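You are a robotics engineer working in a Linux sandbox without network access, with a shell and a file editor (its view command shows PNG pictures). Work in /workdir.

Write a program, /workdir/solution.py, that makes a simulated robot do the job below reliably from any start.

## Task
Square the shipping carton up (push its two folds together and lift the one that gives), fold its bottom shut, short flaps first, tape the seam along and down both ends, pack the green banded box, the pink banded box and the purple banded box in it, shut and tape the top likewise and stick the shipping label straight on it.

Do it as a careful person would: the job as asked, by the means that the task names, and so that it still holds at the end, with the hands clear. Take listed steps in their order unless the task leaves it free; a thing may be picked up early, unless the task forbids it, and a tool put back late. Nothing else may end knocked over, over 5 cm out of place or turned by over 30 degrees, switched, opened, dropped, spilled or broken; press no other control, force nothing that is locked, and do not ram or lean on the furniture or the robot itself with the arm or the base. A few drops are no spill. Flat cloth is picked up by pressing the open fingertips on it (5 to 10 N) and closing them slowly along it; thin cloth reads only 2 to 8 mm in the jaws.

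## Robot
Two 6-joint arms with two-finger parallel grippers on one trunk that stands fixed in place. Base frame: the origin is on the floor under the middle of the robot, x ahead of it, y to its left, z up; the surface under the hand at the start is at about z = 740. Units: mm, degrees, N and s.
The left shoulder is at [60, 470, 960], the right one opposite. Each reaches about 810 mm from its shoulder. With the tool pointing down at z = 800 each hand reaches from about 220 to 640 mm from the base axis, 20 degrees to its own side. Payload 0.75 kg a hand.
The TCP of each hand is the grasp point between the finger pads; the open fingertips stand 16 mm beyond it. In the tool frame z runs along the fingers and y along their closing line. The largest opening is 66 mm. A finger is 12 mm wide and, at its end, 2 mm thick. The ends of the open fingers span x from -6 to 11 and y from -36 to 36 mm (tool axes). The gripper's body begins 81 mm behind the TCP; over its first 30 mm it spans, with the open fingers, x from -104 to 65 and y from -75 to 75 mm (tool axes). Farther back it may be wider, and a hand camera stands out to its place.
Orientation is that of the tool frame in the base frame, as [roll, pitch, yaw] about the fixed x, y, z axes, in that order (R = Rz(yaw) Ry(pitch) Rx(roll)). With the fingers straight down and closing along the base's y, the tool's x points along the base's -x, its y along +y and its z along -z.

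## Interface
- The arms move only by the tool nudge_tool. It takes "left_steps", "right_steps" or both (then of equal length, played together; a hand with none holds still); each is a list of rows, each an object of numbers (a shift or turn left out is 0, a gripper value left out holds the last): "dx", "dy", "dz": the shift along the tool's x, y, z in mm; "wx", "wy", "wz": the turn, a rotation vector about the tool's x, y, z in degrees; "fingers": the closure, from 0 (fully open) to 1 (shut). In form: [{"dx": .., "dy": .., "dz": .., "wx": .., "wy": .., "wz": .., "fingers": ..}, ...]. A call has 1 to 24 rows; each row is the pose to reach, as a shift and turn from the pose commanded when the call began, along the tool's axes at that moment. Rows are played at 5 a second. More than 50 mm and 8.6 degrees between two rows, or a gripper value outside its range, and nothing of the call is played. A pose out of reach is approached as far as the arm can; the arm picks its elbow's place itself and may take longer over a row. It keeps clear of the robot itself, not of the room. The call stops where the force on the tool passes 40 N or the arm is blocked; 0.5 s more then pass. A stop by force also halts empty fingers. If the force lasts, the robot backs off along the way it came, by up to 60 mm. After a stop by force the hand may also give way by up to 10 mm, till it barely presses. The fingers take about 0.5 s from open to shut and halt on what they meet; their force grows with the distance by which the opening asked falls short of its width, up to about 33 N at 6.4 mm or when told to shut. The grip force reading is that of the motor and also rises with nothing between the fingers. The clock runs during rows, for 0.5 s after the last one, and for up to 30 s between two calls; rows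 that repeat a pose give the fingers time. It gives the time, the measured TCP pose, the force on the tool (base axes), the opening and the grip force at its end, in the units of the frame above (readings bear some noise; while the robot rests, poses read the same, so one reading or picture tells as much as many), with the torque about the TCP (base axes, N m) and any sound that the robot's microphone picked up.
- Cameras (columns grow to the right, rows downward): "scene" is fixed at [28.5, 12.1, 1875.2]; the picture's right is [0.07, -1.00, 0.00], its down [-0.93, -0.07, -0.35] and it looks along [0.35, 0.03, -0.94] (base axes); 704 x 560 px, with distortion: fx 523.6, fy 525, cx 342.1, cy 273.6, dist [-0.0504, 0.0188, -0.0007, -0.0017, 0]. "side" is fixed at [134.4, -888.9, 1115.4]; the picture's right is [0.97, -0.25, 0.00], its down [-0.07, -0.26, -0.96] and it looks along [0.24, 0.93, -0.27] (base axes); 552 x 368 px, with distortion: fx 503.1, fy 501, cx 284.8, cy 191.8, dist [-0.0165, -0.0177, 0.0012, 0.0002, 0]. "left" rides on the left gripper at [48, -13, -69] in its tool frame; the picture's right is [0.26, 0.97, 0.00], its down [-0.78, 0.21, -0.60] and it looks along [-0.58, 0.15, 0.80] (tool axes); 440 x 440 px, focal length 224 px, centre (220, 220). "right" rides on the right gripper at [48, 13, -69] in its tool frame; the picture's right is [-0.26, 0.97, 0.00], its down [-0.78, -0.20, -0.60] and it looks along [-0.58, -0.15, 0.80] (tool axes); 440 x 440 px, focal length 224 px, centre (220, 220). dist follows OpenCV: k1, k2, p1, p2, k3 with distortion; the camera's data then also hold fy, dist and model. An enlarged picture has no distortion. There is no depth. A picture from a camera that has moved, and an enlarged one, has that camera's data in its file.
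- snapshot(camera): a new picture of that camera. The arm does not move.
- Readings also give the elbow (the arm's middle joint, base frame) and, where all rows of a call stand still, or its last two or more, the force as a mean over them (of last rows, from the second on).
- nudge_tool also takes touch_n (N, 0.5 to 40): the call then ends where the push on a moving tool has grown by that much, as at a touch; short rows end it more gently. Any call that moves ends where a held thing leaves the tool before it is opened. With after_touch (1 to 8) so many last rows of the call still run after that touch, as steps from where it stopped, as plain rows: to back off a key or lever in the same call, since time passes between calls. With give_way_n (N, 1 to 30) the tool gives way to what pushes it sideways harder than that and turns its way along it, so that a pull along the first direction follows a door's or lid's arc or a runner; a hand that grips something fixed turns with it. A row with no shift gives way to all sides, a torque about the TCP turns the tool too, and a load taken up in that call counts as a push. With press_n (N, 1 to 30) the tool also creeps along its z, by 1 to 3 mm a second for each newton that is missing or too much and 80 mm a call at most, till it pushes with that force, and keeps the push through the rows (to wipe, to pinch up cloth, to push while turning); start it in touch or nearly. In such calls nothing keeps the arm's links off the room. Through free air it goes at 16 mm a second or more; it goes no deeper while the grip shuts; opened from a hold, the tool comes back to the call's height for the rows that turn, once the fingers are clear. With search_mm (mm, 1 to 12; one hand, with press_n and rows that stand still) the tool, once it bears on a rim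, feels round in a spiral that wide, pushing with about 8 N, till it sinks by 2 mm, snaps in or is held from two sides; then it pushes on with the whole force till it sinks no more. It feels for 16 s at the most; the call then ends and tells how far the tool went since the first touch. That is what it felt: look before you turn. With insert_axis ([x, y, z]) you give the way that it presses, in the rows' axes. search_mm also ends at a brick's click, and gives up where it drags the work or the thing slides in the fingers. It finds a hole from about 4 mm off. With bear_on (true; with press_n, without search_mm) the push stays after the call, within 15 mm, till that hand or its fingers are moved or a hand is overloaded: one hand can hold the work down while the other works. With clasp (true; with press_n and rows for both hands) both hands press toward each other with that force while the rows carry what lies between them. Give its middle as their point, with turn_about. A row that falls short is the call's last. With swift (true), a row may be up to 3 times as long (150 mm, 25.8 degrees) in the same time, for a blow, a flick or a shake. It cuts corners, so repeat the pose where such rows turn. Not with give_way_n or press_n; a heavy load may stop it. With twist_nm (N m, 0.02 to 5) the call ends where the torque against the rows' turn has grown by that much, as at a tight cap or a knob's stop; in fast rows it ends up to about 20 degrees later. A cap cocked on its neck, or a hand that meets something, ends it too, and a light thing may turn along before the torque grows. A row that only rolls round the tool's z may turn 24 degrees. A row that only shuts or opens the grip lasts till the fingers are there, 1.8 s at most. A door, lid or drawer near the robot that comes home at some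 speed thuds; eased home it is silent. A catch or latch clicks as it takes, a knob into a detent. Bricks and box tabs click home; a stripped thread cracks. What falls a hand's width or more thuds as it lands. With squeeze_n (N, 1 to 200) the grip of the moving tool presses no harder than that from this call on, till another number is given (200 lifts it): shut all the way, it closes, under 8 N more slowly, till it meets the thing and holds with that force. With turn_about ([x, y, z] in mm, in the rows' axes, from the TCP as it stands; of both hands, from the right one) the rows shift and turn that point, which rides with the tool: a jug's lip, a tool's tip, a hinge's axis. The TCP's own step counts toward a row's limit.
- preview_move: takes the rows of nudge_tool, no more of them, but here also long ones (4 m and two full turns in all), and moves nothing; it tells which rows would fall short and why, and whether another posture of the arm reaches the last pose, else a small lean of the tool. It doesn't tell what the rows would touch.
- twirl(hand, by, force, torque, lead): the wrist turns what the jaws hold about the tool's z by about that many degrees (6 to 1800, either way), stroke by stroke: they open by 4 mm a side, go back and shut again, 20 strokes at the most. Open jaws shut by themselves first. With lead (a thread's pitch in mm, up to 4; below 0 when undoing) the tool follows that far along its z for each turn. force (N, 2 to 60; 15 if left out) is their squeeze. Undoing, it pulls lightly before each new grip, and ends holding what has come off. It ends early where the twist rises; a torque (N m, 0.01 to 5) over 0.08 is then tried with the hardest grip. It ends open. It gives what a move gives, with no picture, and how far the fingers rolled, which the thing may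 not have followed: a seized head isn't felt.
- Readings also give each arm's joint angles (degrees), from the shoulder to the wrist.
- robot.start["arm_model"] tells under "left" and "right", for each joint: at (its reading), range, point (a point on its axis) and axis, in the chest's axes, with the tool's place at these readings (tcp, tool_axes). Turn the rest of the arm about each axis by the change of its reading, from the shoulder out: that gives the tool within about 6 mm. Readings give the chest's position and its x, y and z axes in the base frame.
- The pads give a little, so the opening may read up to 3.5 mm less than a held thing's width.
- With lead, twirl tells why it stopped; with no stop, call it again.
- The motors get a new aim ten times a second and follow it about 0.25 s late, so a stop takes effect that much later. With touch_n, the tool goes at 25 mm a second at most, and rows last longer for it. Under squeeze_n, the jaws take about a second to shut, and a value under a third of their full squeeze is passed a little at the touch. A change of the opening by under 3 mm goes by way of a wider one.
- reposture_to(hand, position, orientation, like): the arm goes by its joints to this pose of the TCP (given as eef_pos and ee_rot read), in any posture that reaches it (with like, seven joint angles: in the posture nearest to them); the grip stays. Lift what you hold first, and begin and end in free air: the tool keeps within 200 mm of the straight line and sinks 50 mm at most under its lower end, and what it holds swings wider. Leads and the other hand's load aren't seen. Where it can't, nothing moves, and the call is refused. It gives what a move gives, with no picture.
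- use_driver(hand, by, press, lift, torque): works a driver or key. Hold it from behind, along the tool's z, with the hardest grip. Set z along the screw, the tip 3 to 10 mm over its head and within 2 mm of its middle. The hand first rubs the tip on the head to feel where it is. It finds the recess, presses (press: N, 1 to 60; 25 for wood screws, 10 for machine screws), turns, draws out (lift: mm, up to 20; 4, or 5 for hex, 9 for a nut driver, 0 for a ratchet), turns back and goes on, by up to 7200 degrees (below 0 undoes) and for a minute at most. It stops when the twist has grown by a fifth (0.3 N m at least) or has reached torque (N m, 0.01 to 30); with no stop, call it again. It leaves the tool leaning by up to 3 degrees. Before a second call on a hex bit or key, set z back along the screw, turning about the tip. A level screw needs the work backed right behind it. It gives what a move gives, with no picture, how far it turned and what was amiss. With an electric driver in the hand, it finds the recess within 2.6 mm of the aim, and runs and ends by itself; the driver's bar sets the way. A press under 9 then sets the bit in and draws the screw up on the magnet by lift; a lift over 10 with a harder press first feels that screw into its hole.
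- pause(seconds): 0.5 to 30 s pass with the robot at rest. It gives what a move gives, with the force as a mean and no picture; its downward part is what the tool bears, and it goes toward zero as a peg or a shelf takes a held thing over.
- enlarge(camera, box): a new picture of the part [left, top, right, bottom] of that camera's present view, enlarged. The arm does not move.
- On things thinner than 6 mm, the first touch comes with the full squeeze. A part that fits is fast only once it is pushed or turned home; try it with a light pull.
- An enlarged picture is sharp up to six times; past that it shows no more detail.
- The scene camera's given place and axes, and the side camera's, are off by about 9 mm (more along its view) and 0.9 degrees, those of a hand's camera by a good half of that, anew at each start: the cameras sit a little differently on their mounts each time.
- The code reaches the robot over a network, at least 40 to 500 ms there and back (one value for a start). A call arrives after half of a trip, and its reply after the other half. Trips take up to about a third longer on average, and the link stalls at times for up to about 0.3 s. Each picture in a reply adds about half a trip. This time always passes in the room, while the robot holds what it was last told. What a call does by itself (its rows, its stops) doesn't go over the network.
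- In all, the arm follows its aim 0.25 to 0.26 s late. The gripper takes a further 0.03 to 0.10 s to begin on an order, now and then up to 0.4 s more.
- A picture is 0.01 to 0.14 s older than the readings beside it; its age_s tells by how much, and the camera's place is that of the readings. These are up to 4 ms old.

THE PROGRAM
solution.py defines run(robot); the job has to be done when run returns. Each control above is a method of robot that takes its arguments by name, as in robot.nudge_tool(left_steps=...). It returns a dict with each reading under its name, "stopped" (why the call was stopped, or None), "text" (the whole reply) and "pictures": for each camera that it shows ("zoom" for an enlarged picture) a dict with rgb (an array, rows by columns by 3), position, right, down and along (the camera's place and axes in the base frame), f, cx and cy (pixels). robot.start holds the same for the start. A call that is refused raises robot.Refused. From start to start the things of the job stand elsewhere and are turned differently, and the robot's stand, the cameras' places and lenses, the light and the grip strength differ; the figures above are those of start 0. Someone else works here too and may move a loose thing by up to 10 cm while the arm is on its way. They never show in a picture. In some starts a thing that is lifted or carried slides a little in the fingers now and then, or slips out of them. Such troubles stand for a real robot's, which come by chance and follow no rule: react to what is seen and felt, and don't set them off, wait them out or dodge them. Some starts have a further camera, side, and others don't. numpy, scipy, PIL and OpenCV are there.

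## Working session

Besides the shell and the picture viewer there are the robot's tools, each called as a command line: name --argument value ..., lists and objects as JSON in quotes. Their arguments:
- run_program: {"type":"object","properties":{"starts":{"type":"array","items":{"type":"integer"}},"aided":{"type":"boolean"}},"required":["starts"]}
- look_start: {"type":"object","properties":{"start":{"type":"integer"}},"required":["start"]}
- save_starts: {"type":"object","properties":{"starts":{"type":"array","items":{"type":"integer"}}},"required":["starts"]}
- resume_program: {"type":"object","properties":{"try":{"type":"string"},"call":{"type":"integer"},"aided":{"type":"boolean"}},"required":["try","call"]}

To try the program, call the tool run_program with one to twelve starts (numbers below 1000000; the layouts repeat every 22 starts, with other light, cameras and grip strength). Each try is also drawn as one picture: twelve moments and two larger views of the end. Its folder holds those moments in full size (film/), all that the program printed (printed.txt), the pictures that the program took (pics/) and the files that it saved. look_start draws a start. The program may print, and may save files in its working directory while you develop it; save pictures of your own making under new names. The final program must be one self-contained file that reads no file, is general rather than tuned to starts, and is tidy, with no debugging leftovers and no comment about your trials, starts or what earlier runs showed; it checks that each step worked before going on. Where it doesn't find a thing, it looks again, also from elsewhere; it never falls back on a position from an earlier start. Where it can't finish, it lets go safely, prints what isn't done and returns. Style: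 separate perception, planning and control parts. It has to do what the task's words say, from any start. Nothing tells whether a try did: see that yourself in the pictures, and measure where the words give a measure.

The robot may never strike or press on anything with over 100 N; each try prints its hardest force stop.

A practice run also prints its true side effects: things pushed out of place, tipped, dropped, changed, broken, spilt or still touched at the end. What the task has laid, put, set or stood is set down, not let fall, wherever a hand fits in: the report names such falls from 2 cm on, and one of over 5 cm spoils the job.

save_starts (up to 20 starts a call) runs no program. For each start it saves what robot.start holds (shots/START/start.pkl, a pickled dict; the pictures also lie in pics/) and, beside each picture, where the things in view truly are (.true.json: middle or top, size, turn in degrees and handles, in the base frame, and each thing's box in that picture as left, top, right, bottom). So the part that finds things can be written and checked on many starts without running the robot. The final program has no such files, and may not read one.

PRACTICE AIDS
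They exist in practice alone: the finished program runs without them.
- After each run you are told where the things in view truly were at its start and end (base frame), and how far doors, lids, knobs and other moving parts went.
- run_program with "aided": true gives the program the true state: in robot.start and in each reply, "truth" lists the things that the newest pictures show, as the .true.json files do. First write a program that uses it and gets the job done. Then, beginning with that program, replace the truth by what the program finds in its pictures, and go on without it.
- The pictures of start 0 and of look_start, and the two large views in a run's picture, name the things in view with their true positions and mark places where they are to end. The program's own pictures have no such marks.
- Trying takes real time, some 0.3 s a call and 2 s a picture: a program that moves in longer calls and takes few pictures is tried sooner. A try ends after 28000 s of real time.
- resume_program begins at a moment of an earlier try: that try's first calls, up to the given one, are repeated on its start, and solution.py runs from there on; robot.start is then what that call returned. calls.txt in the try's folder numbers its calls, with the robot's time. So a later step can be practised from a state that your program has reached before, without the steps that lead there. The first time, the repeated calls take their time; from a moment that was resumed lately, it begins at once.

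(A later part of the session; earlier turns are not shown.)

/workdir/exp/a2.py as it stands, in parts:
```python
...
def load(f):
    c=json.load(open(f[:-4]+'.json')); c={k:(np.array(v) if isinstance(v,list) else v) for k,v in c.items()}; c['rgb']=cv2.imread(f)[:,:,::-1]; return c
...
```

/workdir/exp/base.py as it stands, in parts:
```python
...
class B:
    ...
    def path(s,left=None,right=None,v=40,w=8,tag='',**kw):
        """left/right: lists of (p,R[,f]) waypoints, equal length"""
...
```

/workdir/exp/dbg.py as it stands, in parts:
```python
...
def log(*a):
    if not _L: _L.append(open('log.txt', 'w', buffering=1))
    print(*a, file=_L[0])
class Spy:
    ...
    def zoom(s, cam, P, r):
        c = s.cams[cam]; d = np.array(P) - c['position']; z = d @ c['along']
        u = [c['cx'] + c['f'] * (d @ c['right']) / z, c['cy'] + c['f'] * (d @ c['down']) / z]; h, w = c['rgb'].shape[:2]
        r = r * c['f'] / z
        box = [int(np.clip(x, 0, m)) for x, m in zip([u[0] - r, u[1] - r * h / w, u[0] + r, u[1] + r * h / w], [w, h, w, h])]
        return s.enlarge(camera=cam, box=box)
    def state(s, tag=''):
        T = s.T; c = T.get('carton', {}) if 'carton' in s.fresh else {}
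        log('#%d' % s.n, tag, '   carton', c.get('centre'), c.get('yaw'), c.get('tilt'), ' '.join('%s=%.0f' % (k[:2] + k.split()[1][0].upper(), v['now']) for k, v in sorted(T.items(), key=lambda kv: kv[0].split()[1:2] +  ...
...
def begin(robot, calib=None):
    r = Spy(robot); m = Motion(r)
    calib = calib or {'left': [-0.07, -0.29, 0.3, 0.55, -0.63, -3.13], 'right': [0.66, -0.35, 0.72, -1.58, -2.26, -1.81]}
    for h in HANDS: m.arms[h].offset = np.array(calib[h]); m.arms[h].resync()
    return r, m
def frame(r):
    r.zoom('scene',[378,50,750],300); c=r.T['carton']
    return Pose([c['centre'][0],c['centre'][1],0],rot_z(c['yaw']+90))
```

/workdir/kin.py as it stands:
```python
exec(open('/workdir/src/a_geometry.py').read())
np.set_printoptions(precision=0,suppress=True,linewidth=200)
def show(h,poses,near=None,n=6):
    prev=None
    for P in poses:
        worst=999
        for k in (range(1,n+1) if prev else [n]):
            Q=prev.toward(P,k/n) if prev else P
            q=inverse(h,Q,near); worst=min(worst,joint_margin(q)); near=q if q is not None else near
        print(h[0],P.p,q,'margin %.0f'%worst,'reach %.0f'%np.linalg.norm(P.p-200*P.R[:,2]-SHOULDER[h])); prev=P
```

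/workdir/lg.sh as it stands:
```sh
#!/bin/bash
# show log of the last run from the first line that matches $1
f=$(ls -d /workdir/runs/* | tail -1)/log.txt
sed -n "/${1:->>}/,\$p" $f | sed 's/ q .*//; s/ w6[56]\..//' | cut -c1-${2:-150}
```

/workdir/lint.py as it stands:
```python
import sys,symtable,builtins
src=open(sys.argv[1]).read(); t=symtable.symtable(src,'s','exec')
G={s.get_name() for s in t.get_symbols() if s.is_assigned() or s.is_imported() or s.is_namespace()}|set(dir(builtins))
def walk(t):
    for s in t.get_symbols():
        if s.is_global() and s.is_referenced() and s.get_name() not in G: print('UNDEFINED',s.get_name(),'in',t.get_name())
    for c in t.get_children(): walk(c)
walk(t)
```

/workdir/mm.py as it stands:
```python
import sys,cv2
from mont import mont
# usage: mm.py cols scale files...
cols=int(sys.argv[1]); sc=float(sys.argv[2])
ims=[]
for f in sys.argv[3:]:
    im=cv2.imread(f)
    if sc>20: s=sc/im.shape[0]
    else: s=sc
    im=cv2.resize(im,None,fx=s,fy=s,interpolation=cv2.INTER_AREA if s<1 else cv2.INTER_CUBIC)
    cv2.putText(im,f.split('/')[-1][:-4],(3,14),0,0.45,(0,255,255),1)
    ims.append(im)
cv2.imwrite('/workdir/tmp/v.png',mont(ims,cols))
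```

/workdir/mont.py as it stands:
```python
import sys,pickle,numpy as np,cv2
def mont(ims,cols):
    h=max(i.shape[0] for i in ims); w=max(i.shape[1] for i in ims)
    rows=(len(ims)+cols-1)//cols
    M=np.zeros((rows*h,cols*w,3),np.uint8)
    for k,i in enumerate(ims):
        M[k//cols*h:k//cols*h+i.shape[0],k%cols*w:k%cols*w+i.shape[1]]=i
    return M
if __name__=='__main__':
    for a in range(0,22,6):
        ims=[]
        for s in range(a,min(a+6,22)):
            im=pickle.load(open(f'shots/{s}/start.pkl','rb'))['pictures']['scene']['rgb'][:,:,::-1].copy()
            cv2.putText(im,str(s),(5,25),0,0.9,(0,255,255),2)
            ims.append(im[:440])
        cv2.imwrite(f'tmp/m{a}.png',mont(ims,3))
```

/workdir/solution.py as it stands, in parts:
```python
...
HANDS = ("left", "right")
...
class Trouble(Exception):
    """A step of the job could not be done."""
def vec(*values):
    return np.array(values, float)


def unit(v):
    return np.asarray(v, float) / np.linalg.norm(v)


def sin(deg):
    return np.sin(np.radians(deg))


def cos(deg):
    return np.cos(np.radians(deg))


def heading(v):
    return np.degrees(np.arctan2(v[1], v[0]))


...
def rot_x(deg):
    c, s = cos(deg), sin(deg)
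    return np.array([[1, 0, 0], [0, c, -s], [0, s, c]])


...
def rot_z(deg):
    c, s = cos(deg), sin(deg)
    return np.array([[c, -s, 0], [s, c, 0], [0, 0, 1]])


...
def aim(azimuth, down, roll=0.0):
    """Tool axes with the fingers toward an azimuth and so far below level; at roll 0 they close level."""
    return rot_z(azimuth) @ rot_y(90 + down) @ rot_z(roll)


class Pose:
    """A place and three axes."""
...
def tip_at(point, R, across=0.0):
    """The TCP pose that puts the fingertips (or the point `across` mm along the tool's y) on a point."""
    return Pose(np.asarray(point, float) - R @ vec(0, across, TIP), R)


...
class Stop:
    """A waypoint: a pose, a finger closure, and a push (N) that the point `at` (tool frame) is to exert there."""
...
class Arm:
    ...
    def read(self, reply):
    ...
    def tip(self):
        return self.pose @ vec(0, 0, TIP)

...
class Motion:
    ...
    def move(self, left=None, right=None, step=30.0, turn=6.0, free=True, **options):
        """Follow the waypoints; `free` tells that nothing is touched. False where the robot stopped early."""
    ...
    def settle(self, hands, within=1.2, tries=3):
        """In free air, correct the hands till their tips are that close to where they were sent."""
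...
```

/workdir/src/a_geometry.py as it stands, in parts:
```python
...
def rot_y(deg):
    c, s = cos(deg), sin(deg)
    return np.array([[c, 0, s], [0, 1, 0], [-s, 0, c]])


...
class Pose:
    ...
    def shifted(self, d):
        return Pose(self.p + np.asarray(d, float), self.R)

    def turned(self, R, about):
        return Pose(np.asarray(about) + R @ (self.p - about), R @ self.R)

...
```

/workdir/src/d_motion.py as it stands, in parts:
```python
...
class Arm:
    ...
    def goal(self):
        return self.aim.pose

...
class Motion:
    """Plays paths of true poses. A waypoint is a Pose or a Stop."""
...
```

run_program --starts '[14]' --aided true

```text
start 14: the program crashed; ended at 47 s after 28 calls; force stops 0; side effects: tape gun is still touched; parcel left is still touched; picture: runs/023_start14/film.png
truly, at the start (base frame, mm): shipping carton middle [378.0, 113.0, 742.0], turned -90.0 degrees; green banded box middle [517.0, 448.0, 800.0], turned 81.0 degrees; shipping carton inside top [319.0, 113.0, 826.0], turned -90.0 degrees; pink banded box middle [418.0, 461.0, 800.0], turned 83.0 degrees; purple banded box middle [319.0, 473.0, 800.0], turned 85.0 degrees; shipping label middle [413.0, -417.0, 821.0], turned -90.0 degrees; shipping carton back bottom flap middle [271.0, -52.0, 751.0], turned to 0.0 degrees (shut 90.0, open 0.0); shipping carton back wall middle [378.0, -52.0, 751.0], turned to 178.0 degrees (shut 90.0, open 0.0); shipping carton right bottom flap middle [275.0, -90.0, 745.0], turned to -0.0 degrees (shut 90.0, open 0.0); shipping carton front bottom flap middle [271.0, 113.0, 742.0], turned to 0.0 degrees (shut 90.0, open 0.0); goods board middle [418.0, 461.0, 743.0], turned 83.0 degrees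; shipping carton left bottom flap middle [275.0, 151.0, 749.0], turned to 0.0 degrees (shut 90.0, open 0.0); shipping carton right wall middle [378.0, -90.0, 745.0], turned to 2.0 degrees (shut 90.0, open 0.0); shipping carton left wall middle [378.0, 150.0, 749.0], turned to 2.0 degrees (shut 90.0, open 0.0); shipping carton back top flap middle [485.0, -52.0, 751.0], turned to 0.0 degrees (shut 90.0, open 0.0); shipping carton front top flap middle [485.0, 113.0, 742.0], turned to 0.0 degrees (shut 90.0, open 0.0)
truly, at the end (base frame, mm): shipping carton middle [379.0, 112.0, 742.0], turned -90.0 degrees; green banded box middle [517.0, 448.0, 800.0], turned 81.0 degrees; shipping carton inside top [320.0, 112.0, 826.0], turned -90.0 degrees; pink banded box middle [418.0, 461.0, 800.0], turned 83.0 degrees; purple banded box middle [319.0, 473.0, 800.0], turned 85.0 degrees; shipping label middle [413.0, -417.0, 821.0], turned -90.0 degrees; shipping carton left wall middle [379.0, 149.0, 748.0], turned to 2.0 degrees (shut 90.0, open 0.0); red tape gun middle [420.0, 7.0, 852.0], turned 173.0 degrees; shipping carton left top flap middle [482.0, 149.0, 748.0], turned to 0.0 degrees (shut 90.0, open 0.0); shipping carton left bottom flap middle [276.0, 150.0, 748.0], turned to 0.0 degrees (shut 90.0, open 0.0); shipping carton front top flap middle [486.0, 111.0, 742.0], turned to 0.1 degrees (shut 90.0, open 0.0); shipping carton front bottom flap middle [272.0, 112.0, 742.0], turned to 0.1 degrees (shut 90.0, open 0.0); shipping carton back top flap middle [485.0, -54.0, 751.0], turned to 0.4 degrees (shut 90.0, open 0.0); shipping carton back wall middle [378.0, -53.0, 751.0], turned to 178.0 degrees (shut 90.0, open 0.0); shipping carton right wall middle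 [378.0, -91.0, 745.0], turned to 2.0 degrees (shut 90.0, open 0.0); shipping carton back bottom flap middle [272.0, -53.0, 751.0], turned to 0.4 degrees (shut 90.0, open 0.0)
truly, parts that move: shipping carton back bottom flap turns from 90 (shut) to 0 (open) degrees: 0 at the start, 0 to 0.4 on the way, 0.4 at the end; shipping carton back wall turns from 90 (shut) to 0 (open) degrees: 178 at the start, 178 to 178 on the way, 178 at the end; shipping carton right bottom flap turns from 90 (shut) to 0 (open) degrees: -0 at the start, -0 to -0 on the way, -0 at the end; shipping carton front bottom flap turns from 90 (shut) to 0 (open) degrees: 0 at the start, 0 to 0.1 on the way, 0.1 at the end; shipping carton left bottom flap turns from 90 (shut) to 0 (open) degrees: 0 at the start, 0 to 0 on the way, 0 at the end; shipping carton right wall turns from 90 (shut) to 0 (open) degrees: 2 at the start, 2 to 2 on the way, 2 at the end; shipping carton left wall turns from 90 (shut) to 0 (open) degrees: 2 at the start, 2 to 2 on the way, 2 at the end; shipping carton back top flap turns from 90 (shut) to 0 (open) degrees: 0 at the start, 0 to 0.5 on the way, 0.4 at the end
Traceback (most recent call last):
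  File "solution.py", line 418, in run
    m.move(right=P(x,z,l),step=6,turn=3,free=False); look((x,z,l),rad=90)
    ~~~~~~^^^^^^^^^^^^^^^^^^^^^^^^^^^^^^^^^^^^^^^^^
  File "solution.py", line 279, in move
    self.arms[h].commands(rows[h], free)
    ~~~~~~~~~~~~~~~~~~~~~^^^^^^^^^^^^^^^
  File "solution.py", line 224, in commands
    raise Trouble("the %s arm cannot reach %s" % (self.name, np.round(pose.p)))
<run_path>.Trouble: the right arm cannot reach [444.   6. 885.]
```

```bash
cd /workdir && ./lg.sh '>>' 150 | grep -v carton; R=$(ls -d runs/* | tail -1)/pics; python3 mm.py 3 300 $(ls $R/*zoom.png | head -12)
```

```text
>> w 22.0
  #10 t20 r tip 373 -296 799 err -3.4 -1.1 -5.2 r1.3 F 5 6 -14 w21.8
  #11 t21 r tip 373 -296 889 err -3.0 -3.8 -5.6 r1.0 F 1 -1 -10 w21.8
  #12 t27 r tip 483 15 1040 err -3.2 -0.0 -2.9 r1.3 F -18 -16 -12 w21.8
  #13 t28 l tip 380 200 749 err 0.2 1.5 2.7 r0.1 F -2 3 19 w0.0
>> up roller [473.2   0.8 857.6] gun [ 4.1 -6.1 -9.6] 17.0 93 []
  #15 t30 r tip 483 15 965 err -0.6 -0.7 -9.7 r0.8 F 10 7 0 w21.8
  #16 t31 r tip 483 15 965 err 0.4 -1.5 -6.4 r1.0 F 1 1 -11 w21.8
  #17 t32 r tip 483 15 965 err 0.8 0.1 -5.0 r0.4 F 19 16 -3 w21.8
  #18 t33 r tip 483 15 965 err 1.0 -0.1 -5.0 r0.4 F 17 15 -4 w21.8
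  #19 t35 r tip 483 15 945 err 0.5 2.6 7.8 r1.0 F 2 2 9 w21.8
>> touch roller [481.    5.4 772.6] gun [ 3.8 -5.6 -9.7] 18.0 93 []
  #21 t38 r tip 423 15 945 err 4.6 -2.7 7.7 r1.0 F 11 11 4 w21.8
>> drag roller [427.5  -1.8 772.6] gun [  2.9  -6.1 -10.4] 14.0 92 []
  #23 t41 r tip 343 15 945 err 4.8 -1.8 7.6 r1.2 F 9 10 3 w21.8
>> drag2 roller [348.4  -0.6 772.5] gun [  3.   -5.4 -11.5] 14.0 92 []
  #25 t45 r tip 413 15 919 err 0.6 2.0 8.0 r1.3 F -14 -11 -3 w21.8
>> (320, 765, -20) roller [320.4   6.  772.8] gun [ 7.1 -5.5 -9.1] 171.0 93 []
  #27 t47 r tip 429 15 890 err 10.0 -4.0 9.3 r2.3 F -18 -13 1 w21.8
>> (300, 765, -35) roller [309.2   2.7 774.5] gun [10.4 -5.4 -8.6] 173.0 92 []
```

View /workdir/tmp/v.png

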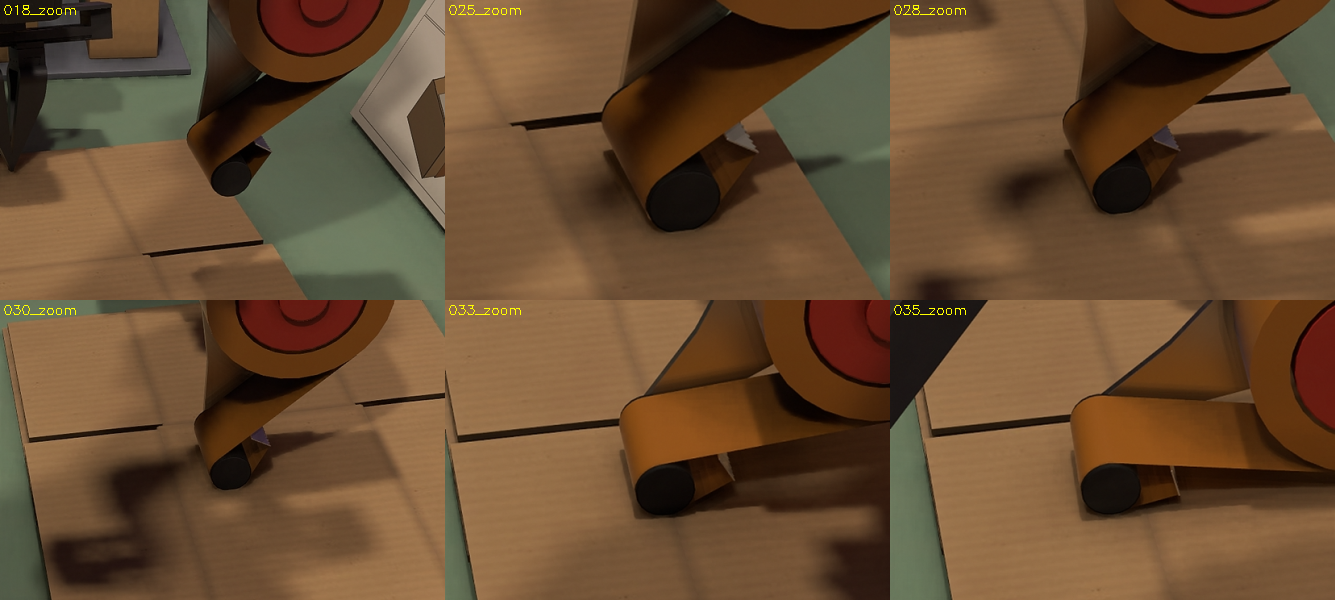

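```bash
cd /workdir
grep -A1 -E '^>>|>>' runs/020_start14/log.txt | grep -E '>>' | cut -c1-150; grep -n "t[0-9]* [lr] tip" runs/020_start14/log.txt | tail -22 | cut -c1-90; tail -3 runs/020_start14/calls.txt | cut -c1-200
```

```text
>> 748.7 0 7 d 414.3 [-0.3  7.3  5.7] [ -1.1 -10.2  -4.1]
>> 748.7 20 9 d 414.7 [-5.7 14.3  7.2] [10.3 -2.  -7. ]
>> 748.7 45 11 d 414.4 [-10.6  21.1   6.6] [10.8 -6.1 -5.4]
>> 748.7 70 12 d 414.5 [-2.1 17.1  7.3] [ -2.5 -16.8  -4.6]
>> 748.7 70 15 d 412.2 [-2.5 16.9  6.4] [ -1.  -15.4  -3.8]
>> 748.7 90 18 d 390.4 [-6.1 19.7  1. ] [ -1.4 -13.2   1.2]
#20 >>    carton [383.0, 129.0, 742.0] -91.0 0 baB=0 frB=0 leB=0 riB=-0 baT=0 frT=0 leT=0 riT=-0 baW=139 leW=41 riW=41
#22 >>    carton [390.0, 41.0, 745.0] -92.0 2 baB=0 frB=0 leB=0 riB=-0 baT=0 leT=0 riT=-0 baW=92 leW=88 riW=88
#24 >>    carton [384.0, 18.0, 802.0] -91.0 30 baB=0 frB=0 leB=0 riB=-0 baT=0 leT=0 riT=-0 baW=58 leW=122 riW=122
#27 >>    carton [388.0, 35.0, 745.0] -91.0 1 baB=0 frB=0 leB=0 riB=-0 leT=0 riT=-0 baW=132 leW=48 riW=48
#30 >>    carton [390.0, 2.0, 829.0] -92.0 47 baB=0 frB=0 leB=0 riB=-0 baT=0 leT=0 riT=-0 baW=45 leW=135 riW=135
#33 >>    carton [389.0, 34.0, 744.0] -92.0 1 baB=0 frB=0 leB=0 riB=-0 baT=0 leT=0 riT=-0 baW=131 leW=49 riW=49
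#36 >>    carton [392.0, 1.0, 829.0] -93.0 47 baB=0 frB=0 leB=0 riB=-0 baT=0 leT=0 riT=-0 baW=45 leW=135 riW=135
#40 >>    carton [389.0, 30.0, 745.0] -92.0 2 baB=0 frB=0 leB=0 riB=-0 baT=0 frT=0 leT=0 riT=-0 baW=88 leW=90 riW=90
#43 >>    carton [416.0, -8.0, 847.0] -93.0 62 baB=0 frB=0 leB=0 riB=-0 baT=0 leT=0 riT=-0 baW=45 leW=135 riW=135
#47 >>    carton [389.0, 25.0, 742.0] -91.0 0 baB=0 frB=1 leB=0 riB=-0 baT=0 frT=0 leT=0 riT=-0 baW=88 leW=92 riW=92
#49 >>    carton [389.0, 25.0, 742.0] -91.0 0 frB=1 leB=0 riB=-0 frT=0 leT=0 riT=-0 baW=88 leW=92 riW=92
55:  #29 t52 l tip 380 73 927 err 8.4 14.3 -13.0 r1.6 F -3 10 -10 w66.0 q 36 18 103 51 45 
56:  #29 t52 r tip 377 -91 897 err 8.7 -2.8 10.0 r1.3 F -2 -11 12 w66.3 q 39 18 98 33 49 -
58:  #31 t58 l tip 381 152 749 err 6.6 7.0 -1.8 r1.4 F -4 4 4 w66.0 q 27 36 116 83 38 -135
59:  #31 t58 r tip 377 -96 897 err 4.3 -0.3 10.8 r1.9 F 8 6 8 w65.8 q 39 17 99 34 48 -66
60:  #32 t61 l tip 381 152 749 err 6.9 6.7 -2.0 r1.4 F -4 7 6 w66.0 q 27 36 116 83 38 -135
61:  #32 t61 r tip 375 -193 859 err 5.5 -8.1 4.7 r0.6 F -1 -9 15 w66.0 q 26 13 116 42 45 -
63:  #34 t67 l tip 381 127 854 err 3.2 1.4 -1.3 r0.5 F 1 3 -8 w66.0 q 30 21 113 66 42 -108
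64:  #34 t67 r tip 377 -91 897 err 5.9 0.7 10.9 r1.4 F -5 -9 9 w65.9 q 40 18 98 33 48 -65
65:  #35 t70 l tip 380 73 927 err 8.9 13.6 -12.3 r1.7 F -3 11 -8 w66.0 q 36 18 103 51 45 -
66:  #35 t70 r tip 377 -91 897 err 9.4 -4.0 9.9 r1.6 F 1 -10 12 w66.0 q 39 18 98 33 49 -65
68:  #38 t91 l tip 381 152 749 err 3.7 3.5 -1.9 r0.6 F -6 4 5 w66.0 q 27 36 116 83 39 -135
69:  #38 t91 r tip 377 -96 897 err -0.0 0.2 5.4 r0.3 F 3 3 2 w66.0 q 39 18 100 33 48 -66
70:  #39 t94 l tip 381 152 749 err 4.9 3.1 -1.9 r0.7 F -5 3 7 w66.0 q 27 36 116 83 39 -135
71:  #39 t94 r tip 375 -193 859 err -1.1 -0.0 -1.1 r0.6 F 2 0 4 w66.0 q 28 14 116 43 45 -8
73:  #41 t100 l tip 381 127 854 err 3.3 3.4 -1.2 r0.6 F 0 4 -7 w66.0 q 30 21 114 65 42 -10
74:  #41 t100 r tip 377 -91 897 err 1.9 -4.1 -2.2 r0.9 F -9 -12 0 w66.0 q 40 19 99 33 48 -
75:  #42 t104 l tip 379 21 963 err 37.0 33.6 -5.5 r3.6 F -8 27 5 w65.9 q 38 20 91 43 48 -7
76:  #42 t104 r tip 377 -91 897 err 23.9 -28.6 -6.8 r2.7 F 0 -19 -3 w65.9 q 36 19 99 31 49
78:  #45 t114 l tip 381 143 811 err 3.8 4.6 -0.9 r1.1 F 2 4 4 w66.0 q 28 26 116 73 40 -120
79:  #45 t114 r tip 377 -91 897 err 1.2 -2.5 -3.5 r0.7 F -2 -6 1 w66.0 q 40 19 99 33 48 -6
80:  #46 t118 l tip 381 152 749 err 4.9 2.0 -1.1 r0.8 F -6 4 5 w66.0 q 27 36 115 83 39 -13
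81:  #46 t118 r tip 375 -183 867 err -0.5 0.4 -0.6 r0.5 F 10 6 -3 w66.0 q 29 13 114 41 45 
47 117.6 s enlarge
48 128.2 s pause
49 128.3 s enlarge
```

```bash
cd /workdir && cat >> exp/dbg.py <<'E'

# ---- stages with checkpoints
import base64
def truth_box(r, cam='scene', P=(380,40,850)):
    """carton frame (x to left wall, y front->back wall, z to top flaps) and shear from the truth"""
    r.fresh=set(); r.zoom(cam,P,320); T={k:r.T[k] for k in r.fresh}
    th=[v['now'] if 'back' not in k else 180-v['now'] for k,v in T.items() if k.endswith('wall')]; th=np.mean(th) if th else 90
    u=vec(-cos(th),sin(th),0); A=vec(120,0,0)-82.5*u; B=A-[240,0,0]
    W={'front':((A+B)/2,-Y),'back':((A+B)/2+165*u,Y),'left':(A+82.5*u,vec(sin(th),cos(th),0)),'right':(B+82.5*u,-vec(sin(th),cos(th),0))}
    a,b=[],[]
    for w,(c,n) in W.items():
        k='carton' if w=='front' else w+' wall'
        if k in T: a.append(c+1.75*n); b.append(T[k]['centre'])
        for e,s in (('top',1),('bottom',-1)):
            k='%s %s flap'%(w,e)
            if k in T:
                f=T[k]['now']; h=64.5 if w in('front','back') else 60.7
                a.append(c+s*h*Z+42*(s*Z*cos(f)-n*sin(f))+1.75*(n*cos(f)+s*Z*sin(f))); b.append(T[k]['centre'])
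    a,b=np.array(a),np.array(b); R=Rotation.align_vectors(b-b.mean(0),a-a.mean(0))[0].as_matrix(); K=Pose(b.mean(0)-R@a.mean(0),R)
    log('#%d >> box'%r.n,K.p,'az %.1f'%heading(R[:,0]),'x_z %.1f'%np.degrees(np.arcsin(R[2,0])),'up',(R[:,2]*100).round().astype(int),'fit %.1f'%np.abs(K@a-b).max(),'th %.0f'%th,' '.join('%s=%.0f'%(k[:2]+k.split()[1][0].upper(),v['now']) for k,v in sorted(T.items(),key=lambda kv:kv[0].split()[1:2]+[kv[0]]) if 'flap' in k), *[v for k,v in T.items() if 'tape' in k and 'gun' not in k])
    return K,th
def upright(K):
    az=heading(K.R[:,0]); az=az if az>-20 else az+180
    return Pose(K.p,rot_z(az))
def run(robot):
    r,m=begin(robot); S={}; todo=STAGES
    if RESUME:
        name,n,m.arms,S=pickle.loads(base64.b64decode(RESUME)); m.left,m.right=m.arms['left'],m.arms['right']; r.n=n
        todo=STAGES[[f.__name__ for f in STAGES].index(name)+1:]
    for f in todo:
        log('>> ====',f.__name__)
        try: f(r,m,S)
        except Trouble as e: log('>> TROUBLE',e); print('TROUBLE',e); break
        open('ck_%s.txt'%f.__name__,'w').write('%d %s'%(r.n,base64.b64encode(pickle.dumps((f.__name__,r.n,{h:a.__dict__ for h,a in m.arms.items()},S),protocol=2)).decode()))
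        log('>> checkpoint',f.__name__,r.n)
E
python3 - <<'E'
p='/workdir/exp/dbg.py'; s=open(p).read()
s=s.replace("name,n,m.arms,S=pickle.loads(base64.b64decode(RESUME)); m.left,m.right=m.arms['left'],m.arms['right']; r.n=n",
"name,n,arms,S=Unp(io.BytesIO(base64.b64decode(RESUME))).load(); r.n=n\n        for h in HANDS: m.arms[h].__dict__.update(arms[h])")
s=s.replace("base64.b64encode(pickle.dumps((f.__name__,r.n,{h:a.__dict__ for h,a in m.arms.items()},S),protocol=2)).decode()","dumps((f.__name__,r.n,{h:a.__dict__ for h,a in m.arms.items()},S))")
s=s.replace("import base64\n",'''import base64, io
class Pk(pickle.Pickler):
    def persistent_id(s,o):
        if not isinstance(o,type) and type(o).__name__ in globals() and globals()[type(o).__name__] is type(o) and type(o) is not Rotation: return (type(o).__name__,o.__dict__)
class Unp(pickle.Unpickler):
    def persistent_load(s,i):
        o=object.__new__(globals()[i[0]]); o.__dict__.update(i[1]); return o
def dumps(o):
    b=io.BytesIO(); Pk(b).dump(o); return base64.b64encode(b.getvalue()).decode()
''')
open(p,'w').write(s)
E
cat > mk.sh <<'E'
#!/bin/bash
# mk.sh "exp files" [run-number stage]
cd /workdir; cat src/[a-y]_*.py exp/dbg.py $(for e in $1; do echo exp/$e.py; done) > solution.py
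if [ -n "$2" ]; then f=$(ls runs/$2_*/ck_$3.txt); echo "RESUME='$(cut -d' ' -f2 $f)'" >> solution.py; echo resume $(dirname $f) call $(cut -d' ' -f1 $f); else echo "RESUME=None" >> solution.py; fi
python3 lint.py solution.py
E
cat > exp/s1.py <<'E'
def need(ok):
    if not ok: raise Trouble('stopped')
def square(r,m,S):
    x=365
    RL=aim(-90,88); RR=aim(90,88)
    m.move(left=Stop(tip_at([x,300,950],RL),0),right=Stop(tip_at([x,-190,950],RR),0))
    m.move(left=tip_at([x,290,800],RL),right=tip_at([x,-187,770],RR))
    m.move(right=tip_at([x,-187,745],RR),step=8)
    m.move(right=tip_at([x,-150,745],RR),step=6)
    m.move(right=tip_at([x,-165,790],RR))
    C=frame(r); r.state()
    def L(v,z,dl,P=0,s=0): return Stop(C@tip_at([0,v+s,z],aim(-90,dl)),push=C.R@vec(0,-P,0))
    def R(v,z,dr,P=0,s=0,up=0): return Stop(C@tip_at([0,v+s,z],aim(90,dr)),push=C.R@vec(0,P,up))
    want=748.7
    for k in range(4):
        m.move(left=L(136,765,90),right=R(-299,765,75))
        zr=want
        for j in range(3):
            m.move(left=L(134,743.5,90),right=R(-296,zr,75),step=5,free=j==0)
            m.move(left=L(126,743.5,90,3),right=R(-287,zr,75,3),step=4,free=False)
            e=m.right.tip[2]-want
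            if abs(e)<0.6: break
            zr-=e
        for z,P,dr in ((0,7,75),(20,9,72),(45,11,66),(70,12,64),(70,15,64),(90,18,64)):
            ok=m.move(left=L(126,743.5,90,P),right=R(126-np.sqrt(413**2-(z+7)**2),zr+z,dr,P,up=0),step=6,turn=3,free=False)
            d=np.linalg.norm(m.left.tip-m.right.tip); log('>>',want,z,P,'d %.1f'%d,m.left.force,m.right.force)
            if d<410 or not ok: break
        th=truth_box(r)[1]
        if th>8: break
        want+=-1.2 if d<400 else 1.2
        m.move(right=R(-287,zr+10*(d<400),75,1),left=L(126,743.5,90,1),step=6,free=False)
        m.move(left=L(136,765,90),right=R(-299,765,75),step=6); C=frame(r)
    need(th>8)
    def both(t,P,s=-110,sr=153,dl=46,dr=60,out=0):
        psi=max(0,t-92); B=vec(-120,744); A=B+240*vec(cos(psi),sin(psi)); w=t-psi
        u=vec(-cos(w),sin(w)); n=vec(sin(w),cos(w))
        l=A+vec(4+out,0)+vec(0,1)*(11*cos(dl)-2.5+out); rr=B+sr*u-(4*n if sr<160 else vec(3,0))-[out,0]
        f=unit(rr-l)*P
        return Stop(C@tip_at([0,l[0]+s,l[1]],aim(-90,dl)),push=C.R@vec(0,*f)),Stop(C@tip_at([0,rr[0]+s,rr[1]],aim(90,dr)),push=-C.R@vec(0,*f))
    def go(ps):
        need(m.move(left=[p[0] for p in ps],right=[p[1] for p in ps],step=10,turn=4,free=False))
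    go([both(t,P,np.interp(t,[30,80],[0,-110]),np.interp(t,[60,85],[165,153]),np.interp(t,[25,70],[85,46]),np.interp(t,[30,88],[64,60])) for t,P in ((35,7),(50,5),(60,4),(70,3),(80,3),(90,3))])
    for hold in (12,10,10):
        go([both(t,3) for t in np.r_[np.arange(90,141,10)]]); truth_box(r)
        r.pause(seconds=hold)
        go([both(t,2*(t>92)) for t in (130,120,110,100,92)]+[both(92,0,out=20)]); K,th=truth_box(r)
        if th>84: break
    need(th>84)
def clamp(K,P,out=0,lift=0,psi=35,pivot=aim(90,45)):
    """K: x along the carton to the left hand, z where the left hand's back is"""
    x=K.R[:,0]
    return (Stop(K@tip_at([124.5+out,0,lift],aim(180,psi)),0,push=-x*P),
            Stop(tip_at(K@vec(-124.5-out,0,0)+Z*lift,pivot),1,push=x*P))
def both(m,ps,**kw):
    need(m.move(left=[p[0] for p in ps],right=[p[1] for p in ps],**kw))
def stand(r,m,S):
    K=upright(truth_box(r)[0])
    both(m,[clamp(K,0,22)]); m.settle(HANDS,2)
    both(m,[clamp(K,0),clamp(K,6)],step=5,free=False); truth_box(r)
    def at(f,up=14): return Pose([*(K.p[:2]+(vec(385,40)-K.p[:2])*f/90),740+86*cos(f)+149*sin(f)+up],rot_z(90)@rot_x(f))
    both(m,[clamp(at(f),6) for f in (0,15,30,45)],step=10,turn=5,free=False); truth_box(r)
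    both(m,[clamp(at(f),6) for f in (60,75,90)],step=10,turn=5,free=False); truth_box(r)
    both(m,[clamp(at(90,-2),6),clamp(at(90,-2),0)],step=4,free=False); truth_box(r)
    both(m,[clamp(at(90,0),0,25)],step=8); truth_box(r)
STAGES=[square,stand]
E
./mk.sh s1; cat > tmp/k2.py <<'E'
exec(open('/workdir/kin.py').read())
at=lambda f: Pose([385,40,740+86*cos(f)+149*sin(f)+14],rot_z(90)@rot_x(f))
show('left',[at(f)@tip_at([124,0,0],aim(180,35)) for f in (0,30,60,90)]); print(at(90).R)
E
python3 tmp/k2.py
```

```text
l [385. 177. 849.] [  22.   24.  121.   84.   50. -136.] margin 39 reach 350
l [390. 177. 911.] [ 18.  25. 106.  66.  72. -92.] margin 45 reach 411
l [393. 177. 931.] [ 17.  34.  95.  68.  91. -66.] margin 35 reach 452
l [394. 177. 903.] [ 16.  47.  89.  76. 103. -48.] margin 23 reach 471
[[ 0. -0.  1.]
 [ 1.  0. -0.]
 [ 0.  1.  0.]]
```

run_program --starts '[14]' --aided true

```text
start 14: the program ran to its end; ended at 93 s after 45 calls; force stops 0; side effects: none; picture: runs/024_start14/film.png
truly, at the start (base frame, mm): shipping carton middle [378.0, 113.0, 742.0], turned -90.0 degrees; green banded box middle [517.0, 448.0, 800.0], turned 81.0 degrees; shipping carton inside top [319.0, 113.0, 826.0], turned -90.0 degrees; pink banded box middle [418.0, 461.0, 800.0], turned 83.0 degrees; purple banded box middle [319.0, 473.0, 800.0], turned 85.0 degrees; shipping label middle [413.0, -417.0, 821.0], turned -90.0 degrees; shipping carton back bottom flap middle [271.0, -52.0, 751.0], turned to 0.0 degrees (shut 90.0, open 0.0); shipping carton back wall middle [378.0, -52.0, 751.0], turned to 178.0 degrees (shut 90.0, open 0.0); shipping carton right bottom flap middle [275.0, -90.0, 745.0], turned to -0.0 degrees (shut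 90.0, open 0.0); shipping carton front bottom flap middle [271.0, 113.0, 742.0], turned to 0.0 degrees (shut 90.0, open 0.0); goods board middle [418.0, 461.0, 743.0], turned 83.0 degrees; shipping carton left bottom flap middle [275.0, 151.0, 749.0], turned to 0.0 degrees (shut 90.0, open 0.0); shipping carton right wall middle [378.0, -90.0, 745.0], turned to 2.0 degrees (shut 90.0, open 0.0); shipping carton left wall middle [378.0, 150.0, 749.0], turned to 2.0 degrees (shut 90.0, open 0.0); shipping carton back top flap middle [485.0, -52.0, 751.0], turned to 0.0 degrees (shut 90.0, open 0.0); shipping carton front top flap middle [485.0, 113.0, 742.0], turned to 0.0 degrees (shut 90.0, open 0.0)
truly, at the end (base frame, mm): shipping carton middle [305.0, 34.0, 888.0], turned -93.0 degrees; green banded box middle [517.0, 448.0, 800.0], turned 81.0 degrees; shipping carton inside top [389.0, 30.0, 947.0], turned -93.0 degrees; pink banded box middle [418.0, 461.0, 800.0], turned 83.0 degrees; purple banded box middle [319.0, 473.0, 800.0], turned 85.0 degrees; shipping label middle [413.0, -417.0, 821.0], turned -90.0 degrees; shipping carton right wall middle [383.0, -81.0, 888.0], turned to 97.2 degrees (shut 90.0, open 0.0); shipping carton left wall middle [395.0, 162.0, 888.0], turned to 97.2 degrees (shut 90.0, open 0.0); shipping carton right bottom flap middle [383.0, -81.0, 991.0], turned to -0.0 degrees (shut 90.0, open 0.0); shipping carton left top flap middle [395.0, 162.0, 785.0], turned to 0.0 degrees (shut 90.0, open 0.0); shipping carton left bottom flap middle [395.0, 162.0, 991.0], turned to 0.9 degrees (shut 90.0, open 0.0); shipping carton right top flap middle [383.0, -81.0, 785.0], turned to 0.0 degrees (shut 90.0, open 0.0); shipping carton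 back wall middle [473.0, 47.0, 888.0], turned to 82.8 degrees (shut 90.0, open 0.0); shipping carton front bottom flap middle [305.0, 34.0, 995.0], turned to 0.1 degrees (shut 90.0, open 0.0); shipping carton back top flap middle [473.0, 47.0, 781.0], turned to 1.1 degrees (shut 90.0, open 0.0); red tape gun middle [411.0, -275.0, 775.0], turned 5.0 degrees
truly, parts that move: shipping carton back bottom flap turns from 90 (shut) to 0 (open) degrees: 0 at the start, 0 to 0 on the way, 0 at the end; shipping carton back wall turns from 90 (shut) to 0 (open) degrees: 178 at the start, 45 to 178 on the way, 82.8 at the end; shipping carton right bottom flap turns from 90 (shut) to 0 (open) degrees: -0 at the start, -0 to -0 on the way, -0 at the end; shipping carton front bottom flap turns from 90 (shut) to 0 (open) degrees: 0 at the start, 0 to 0.1 on the way, 0.1 at the end; shipping carton left bottom flap turns from 90 (shut) to 0 (open) degrees: 0 at the start, 0 to 0.9 on the way, 0.9 at the end; shipping carton right wall turns from 90 (shut) to 0 (open) degrees: 2 at the start, 2 to 135 on the way, 97.2 at the end; shipping carton left wall turns from 90 (shut) to 0 (open) degrees: 2 at the start, 2 to 135 on the way, 97.2 at the end; shipping carton back top flap turns from 90 (shut) to 0 (open) degrees: 0 at the start, 0 to 1.1 on the way, 1.1 at the end
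```

```bash
cd /workdir && ./lg.sh '>>' 170 | grep '>>'; ./lg.sh '==== stand' 100 | grep -v '>>'; R=$(ls -d runs/* | tail -1)/pics; python3 mm.py 4 300 $(ls $R/*zoom.png | tail -8)
```

```text
>> ==== square
>> 748.7 0 7 d 414.2 [-6.  12.   3.9] [ -4.7 -12.7   1.7]
>> 748.7 20 9 d 414.5 [-9.  15.   4.2] [ 8.2 -1.7 -8.1]
>> 748.7 45 11 d 414.7 [-3.6 16.5  5.4] [ 8.8 -5.4 -5.7]
>> 748.7 70 12 d 414.7 [-3.1 16.3  5.2] [ -1.3 -15.2  -5.6]
>> 748.7 70 15 d 408.6 [-5.5 16.7  1.3] [ -1.5 -13.5  -5.7]
#17 >> box [384.3  61.2 783. ] az 89.4 x_z 0.1 up [100  -1   0] fit 0.5 th 28 baB=0 frB=0 leB=0 riB=-0 leT=0 riT=0
#21 >> box [392.7  -1.  913.3] az 88.4 x_z 47.5 up [100  -3   0] fit 0.7 th 135 baB=0 frB=0 leB=0 riB=-0 baT=0 leT=0 riT=0
#25 >> box [390.5  27.5 825.5] az 89.0 x_z 0.1 up [100  -2   0] fit 0.6 th 82 baB=0 frB=0 leB=0 riB=-0 baT=0 leT=0 riT=0
#28 >> box [401.3 -11.  877.3] az 86.0 x_z 27.2 up [100  -6  -1] fit 0.7 th 135 baB=0 frB=0 leB=1 riB=-0 baT=0 leT=0 riT=0
#32 >> box [387.8  -9.1 821.5] az 88.4 x_z 0.1 up [100  -3   0] fit 0.5 th 109 baB=0 frB=0 leB=1 riB=-0 baT=0 leT=0 riT=0
>> checkpoint square 32
>> ==== stand
#33 >> box [387.8  -9.1 821.5] az 88.4 x_z 0.1 up [100  -3   0] fit 0.5 th 109 baB=0 frB=0 leB=1 riB=-0 baT=0 leT=0 riT=0
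#37 >> box [389.2  -7.6 825.2] az 88.5 x_z 0.0 up [100  -3   0] fit 0.6 th 99 baB=0 leB=1 riB=-0 baT=0 leT=0 riT=0
#39 >> box [387.1  16.1 921.8] az 88.4 x_z 1.5 up [ 70   0 -72] fit 0.5 th 97 baB=0 frB=0 leB=1 riB=-0 baT=0 leT=0 riT=0
#41 >> box [388.6  41.  904.6] az 88.1 x_z 0.0 up [  -1    0 -100] fit 0.5 th 97 baB=0 frB=0 leB=1 riB=-0 baT=0 leT=0 riT=0
#43 >> box [389.1  40.6 888. ] az 87.2 x_z -0.0 up [   0    0 -100] fit 0.7 th 97 baB=0 frB=0 leB=1 riB=-0 baT=1 leT=0 riT=0
#45 >> box [389.1  40.6 888. ] az 87.1 x_z -0.0 up [   0    0 -100] fit 0.7 th 97 frB=0 leB=1 riB=-0 baT=1 leT=0 riT=0
>> checkpoint stand 45
  #34 t80 l tip 392 137 821 err 2.7 2.4 -1.6 r0.6 F 1 0 -6
  #34 t80 r tip 384 -155 821 err -1.2 1.5 1.4 r0.5 F 2 0 4 w0.0
  #35 t81 l tip 392 137 821 err 0.0 0.3 -0.2 r0.4 F 10 -5 -8
  #35 t81 r tip 384 -155 821 err -0.8 0.4 -0.8 r0.4 F 2 0 3 w0.0
  #36 t83 l tip 391 115 821 err 5.9 2.9 -2.2 r1.0 F -8 12 3
  #36 t83 r tip 384 -134 821 err 5.6 -3.0 0.8 r1.0 F -7 -13 3 w0.0
  #38 t86 l tip 386 140 920 err 3.3 0.9 -1.5 r1.0 F -10 10 2
  #38 t86 r tip 386 -109 920 err 1.6 -3.3 -4.2 r0.8 F 0 -8 -7 w0.0
  #40 t89 l tip 385 164 903 err 3.7 0.6 -1.2 r1.0 F -10 9 3
  #40 t89 r tip 385 -84 903 err 4.7 -3.0 0.8 r0.7 F -7 -13 2 w0.0
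  #42 t91 l tip 385 164 887 err 6.7 0.6 -2.0 r1.4 F -7 3 6
  #42 t91 r tip 385 -84 887 err 3.1 -3.7 -1.5 r0.7 F 4 0 3 w0.0
  #44 t93 l tip 385 190 889 err 1.7 -1.2 -2.2 r0.9 F 10 -3 -9
  #44 t93 r tip 385 -110 889 err -1.7 -0.3 -2.5 r0.3 F 10 7 -5 w0.0
```

View /workdir/tmp/v.png

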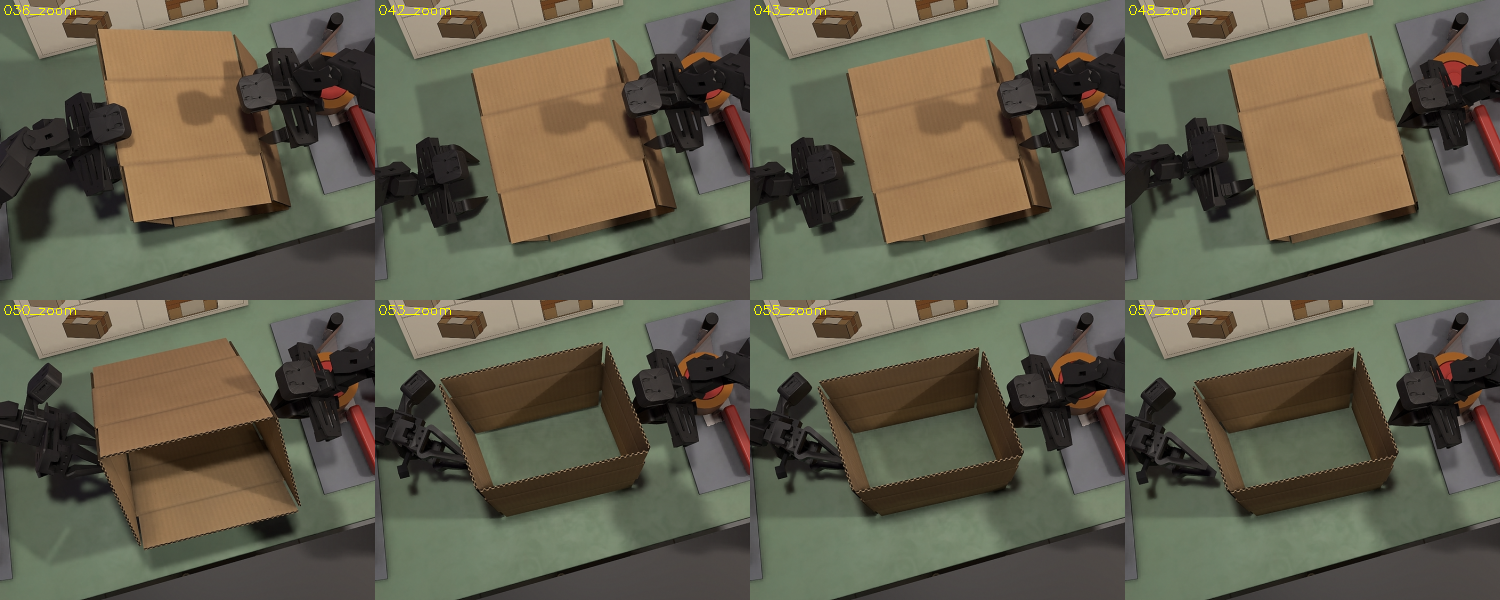

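```bash
cd /workdir
cat > exp/s2.py <<'E'
def on_flap(K,out,half,h,f,s,R,P=0,side=0,gap=0):
    """tip on a flap's outer face. out: outward unit vector in K"""
    o=vec(*out,0); n=o*cos(f)+Z*sin(f); p=o*half+Z*h+s*(Z*cos(f)-o*sin(f))+n*(5.5+gap)+side*np.cross(Z,o)
    return Stop(K@tip_at(p,R),1,push=-K.R@n*P)
def shorts(r,m,S):
    K,th=truth_box(r); K=upright(K); K=Pose(K.p,K.R@rot_z((90-th)*0.0))
    def at(f,P=0,gap=0): return on_flap(K,(1,0),120,60.7,f,52,aim(180,40),P,gap=gap),on_flap(K,(-1,0),120,60.7,f,52,aim(0,40),P,gap=gap)
    both(m,[at(0,0,25)]); m.settle(HANDS,2)
    both(m,[at(f,2) for f in range(0,61,15)],step=8,free=False); truth_box(r)
    both(m,[at(f,2) for f in (75,90,102)],step=8,free=False); truth_box(r)
    r.pause(seconds=20); truth_box(r)
    both(m,[at(f,1) for f in (90,70)]+[at(50),at(25),at(0,0,30)],step=10,free=False); truth_box(r)
    r.pause(seconds=10); truth_box(r)
def longs(r,m,S):
    K,th=truth_box(r); K=upright(K)
    def at(f,P=0,gap=0,up=0,s=62): return on_flap(K.shifted(Z*up),(0,-1),82.5,64.5,f,s,aim(160,45),P,40,gap),on_flap(K.shifted(Z*up),(0,1),82.5,64.5,f,s,aim(-35,45),P,-40,gap)
    m.move(left=m.left.goal.shifted([0,0,90]),right=m.right.goal.shifted([0,0,90]))
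    both(m,[at(0,0,25,70),at(0,0,25)]); m.settle(HANDS,2); truth_box(r)
    for fs in ((0,10,20),(30,45),(60,75,90)):
        both(m,[at(f,3) for f in fs],step=8,free=False); truth_box(r)
    r.pause(seconds=20); truth_box(r)
    both(m,[at(f,1) for f in (80,60)]+[at(45),at(45,0,40)],step=10,free=False); truth_box(r)
STAGES=[square,stand,shorts,longs]
E
./mk.sh "s1 s2" 024 stand
```

```text
resume runs/024_start14 call 45
```

resume_program --try "024_start14" --call 45 --aided true

```text
start 14: the program crashed; ended at 92 s after 0 calls; force stops 0; side effects: none; picture: runs/025_start14/film.png
truly, at the start (base frame, mm): shipping carton middle [378.0, 113.0, 742.0], turned -90.0 degrees; green banded box middle [517.0, 448.0, 800.0], turned 81.0 degrees; shipping carton inside top [319.0, 113.0, 826.0], turned -90.0 degrees; pink banded box middle [418.0, 461.0, 800.0], turned 83.0 degrees; purple banded box middle [319.0, 473.0, 800.0], turned 85.0 degrees; shipping label middle [413.0, -417.0, 821.0], turned -90.0 degrees; shipping carton back bottom flap middle [271.0, -52.0, 751.0], turned to 0.0 degrees (shut 90.0, open 0.0); shipping carton back wall middle [378.0, -52.0, 751.0], turned to 178.0 degrees (shut 90.0, open 0.0); shipping carton right bottom flap middle [275.0, -90.0, 745.0], turned to -0.0 degrees (shut 90.0, open 0.0); shipping carton front bottom flap middle [271.0, 113.0, 742.0], turned to 0.0 degrees (shut 90.0, open 0.0); goods board middle [418.0, 461.0, 743.0], turned 83.0 degrees; shipping carton left bottom flap middle [275.0, 151.0, 749.0], turned to 0.0 degrees (shut 90.0, open 0.0); shipping carton right wall middle [378.0, -90.0, 745.0], turned to 2.0 degrees (shut 90.0, open 0.0); shipping carton left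 wall middle [378.0, 150.0, 749.0], turned to 2.0 degrees (shut 90.0, open 0.0); shipping carton back top flap middle [485.0, -52.0, 751.0], turned to 0.0 degrees (shut 90.0, open 0.0); shipping carton front top flap middle [485.0, 113.0, 742.0], turned to 0.0 degrees (shut 90.0, open 0.0)
truly, at the end (base frame, mm): shipping carton middle [304.0, 41.0, 888.0], turned -93.0 degrees; green banded box middle [517.0, 448.0, 800.0], turned 81.0 degrees; shipping carton inside top [388.0, 36.0, 947.0], turned -93.0 degrees; pink banded box middle [418.0, 461.0, 800.0], turned 83.0 degrees; purple banded box middle [319.0, 473.0, 800.0], turned 85.0 degrees; shipping label middle [413.0, -417.0, 821.0], turned -90.0 degrees; shipping carton right wall middle [382.0, -81.0, 888.0], turned to 93.0 degrees (shut 90.0, open 0.0); shipping carton left wall middle [395.0, 163.0, 888.0], turned to 93.0 degrees (shut 90.0, open 0.0); shipping carton right bottom flap middle [381.0, -81.0, 991.0], turned to -0.0 degrees (shut 90.0, open 0.0); shipping carton left top flap middle [395.0, 163.0, 785.0], turned to 0.0 degrees (shut 90.0, open 0.0); shipping carton left bottom flap middle [395.0, 162.0, 991.0], turned to 0.2 degrees (shut 90.0, open 0.0); shipping carton right top flap middle [381.0, -81.0, 785.0], turned to -0.0 degrees (shut 90.0, open 0.0); shipping carton back wall middle [473.0, 41.0, 888.0], turned to 87.0 degrees (shut 90.0, open 0.0); shipping carton front bottom flap middle [304.0, 41.0, 995.0], turned to 0.1 degrees (shut 90.0, open 0.0); red tape gun middle [411.0, -275.0, 775.0], turned 5.0 degrees; shipping carton back top flap middle [473.0, 41.0, 781.0], turned to 0.0 degrees (shut 90.0, open 0.0)
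truly, parts that move: shipping carton back bottom flap turns from 90 (shut) to 0 (open) degrees: 0 at the start, 0 to 0 on the way, 0 at the end; shipping carton back wall turns from 90 (shut) to 0 (open) degrees: 178 at the start, 45 to 178 on the way, 87 at the end; shipping carton right bottom flap turns from 90 (shut) to 0 (open) degrees: -0 at the start, -0 to -0 on the way, -0 at the end; shipping carton front bottom flap turns from 90 (shut) to 0 (open) degrees: 0 at the start, 0 to 0.1 on the way, 0.1 at the end; shipping carton left bottom flap turns from 90 (shut) to 0 (open) degrees: 0 at the start, 0 to 0.2 on the way, 0.2 at the end; shipping carton right wall turns from 90 (shut) to 0 (open) degrees: 2 at the start, 2 to 135 on the way, 93 at the end; shipping carton left wall turns from 90 (shut) to 0 (open) degrees: 2 at the start, 2 to 135 on the way, 93 at the end; shipping carton back top flap turns from 90 (shut) to 0 (open) degrees: 0 at the start, 0 to 0 on the way, 0 at the end
Traceback (most recent call last):
  File "solution.py", line 432, in run
    try: f(r,m,S)
         ~^^^^^^^
  File "solution.py", line 506, in shorts
    K,th=truth_box(r); K=upright(K); K=Pose(K.p,K.R@rot_z((90-th)*0.0))
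         ~~~~~~~~~^^^
  File "solution.py", line 405, in truth_box
    r.fresh=set(); r.zoom(cam,P,320); T={k:r.T[k] for k in r.fresh}
                   ~~~~~~^^^^^^^^^^^
  File "solution.py", line 361, in zoom
    c = s.cams[cam]; d = np.array(P) - c['position']; z = d @ c['along']
        ~~~~~~^^^^^
KeyError: 'scene'
```

```bash
cd /workdir && ./lg.sh '>>' 150; R=$(ls -d runs/* | tail -1)/pics; python3 mm.py 5 250 $(ls $R/*zoom.png | tail -13 | sed -n '2,3p;5p;7,13p')
```

```text
>> ==== shortsTraceback (most recent call last):
  File "/workdir/mm.py", line 13, in <module>
    cv2.imwrite('/workdir/tmp/v.png',mont(ims,cols))
                                     ~~~~^^^^^^^^^^
  File "/workdir/mont.py", line 3, in mont
    h=max(i.shape[0] for i in ims); w=max(i.shape[1] for i in ims)
ValueError: max() iterable argument is empty
```

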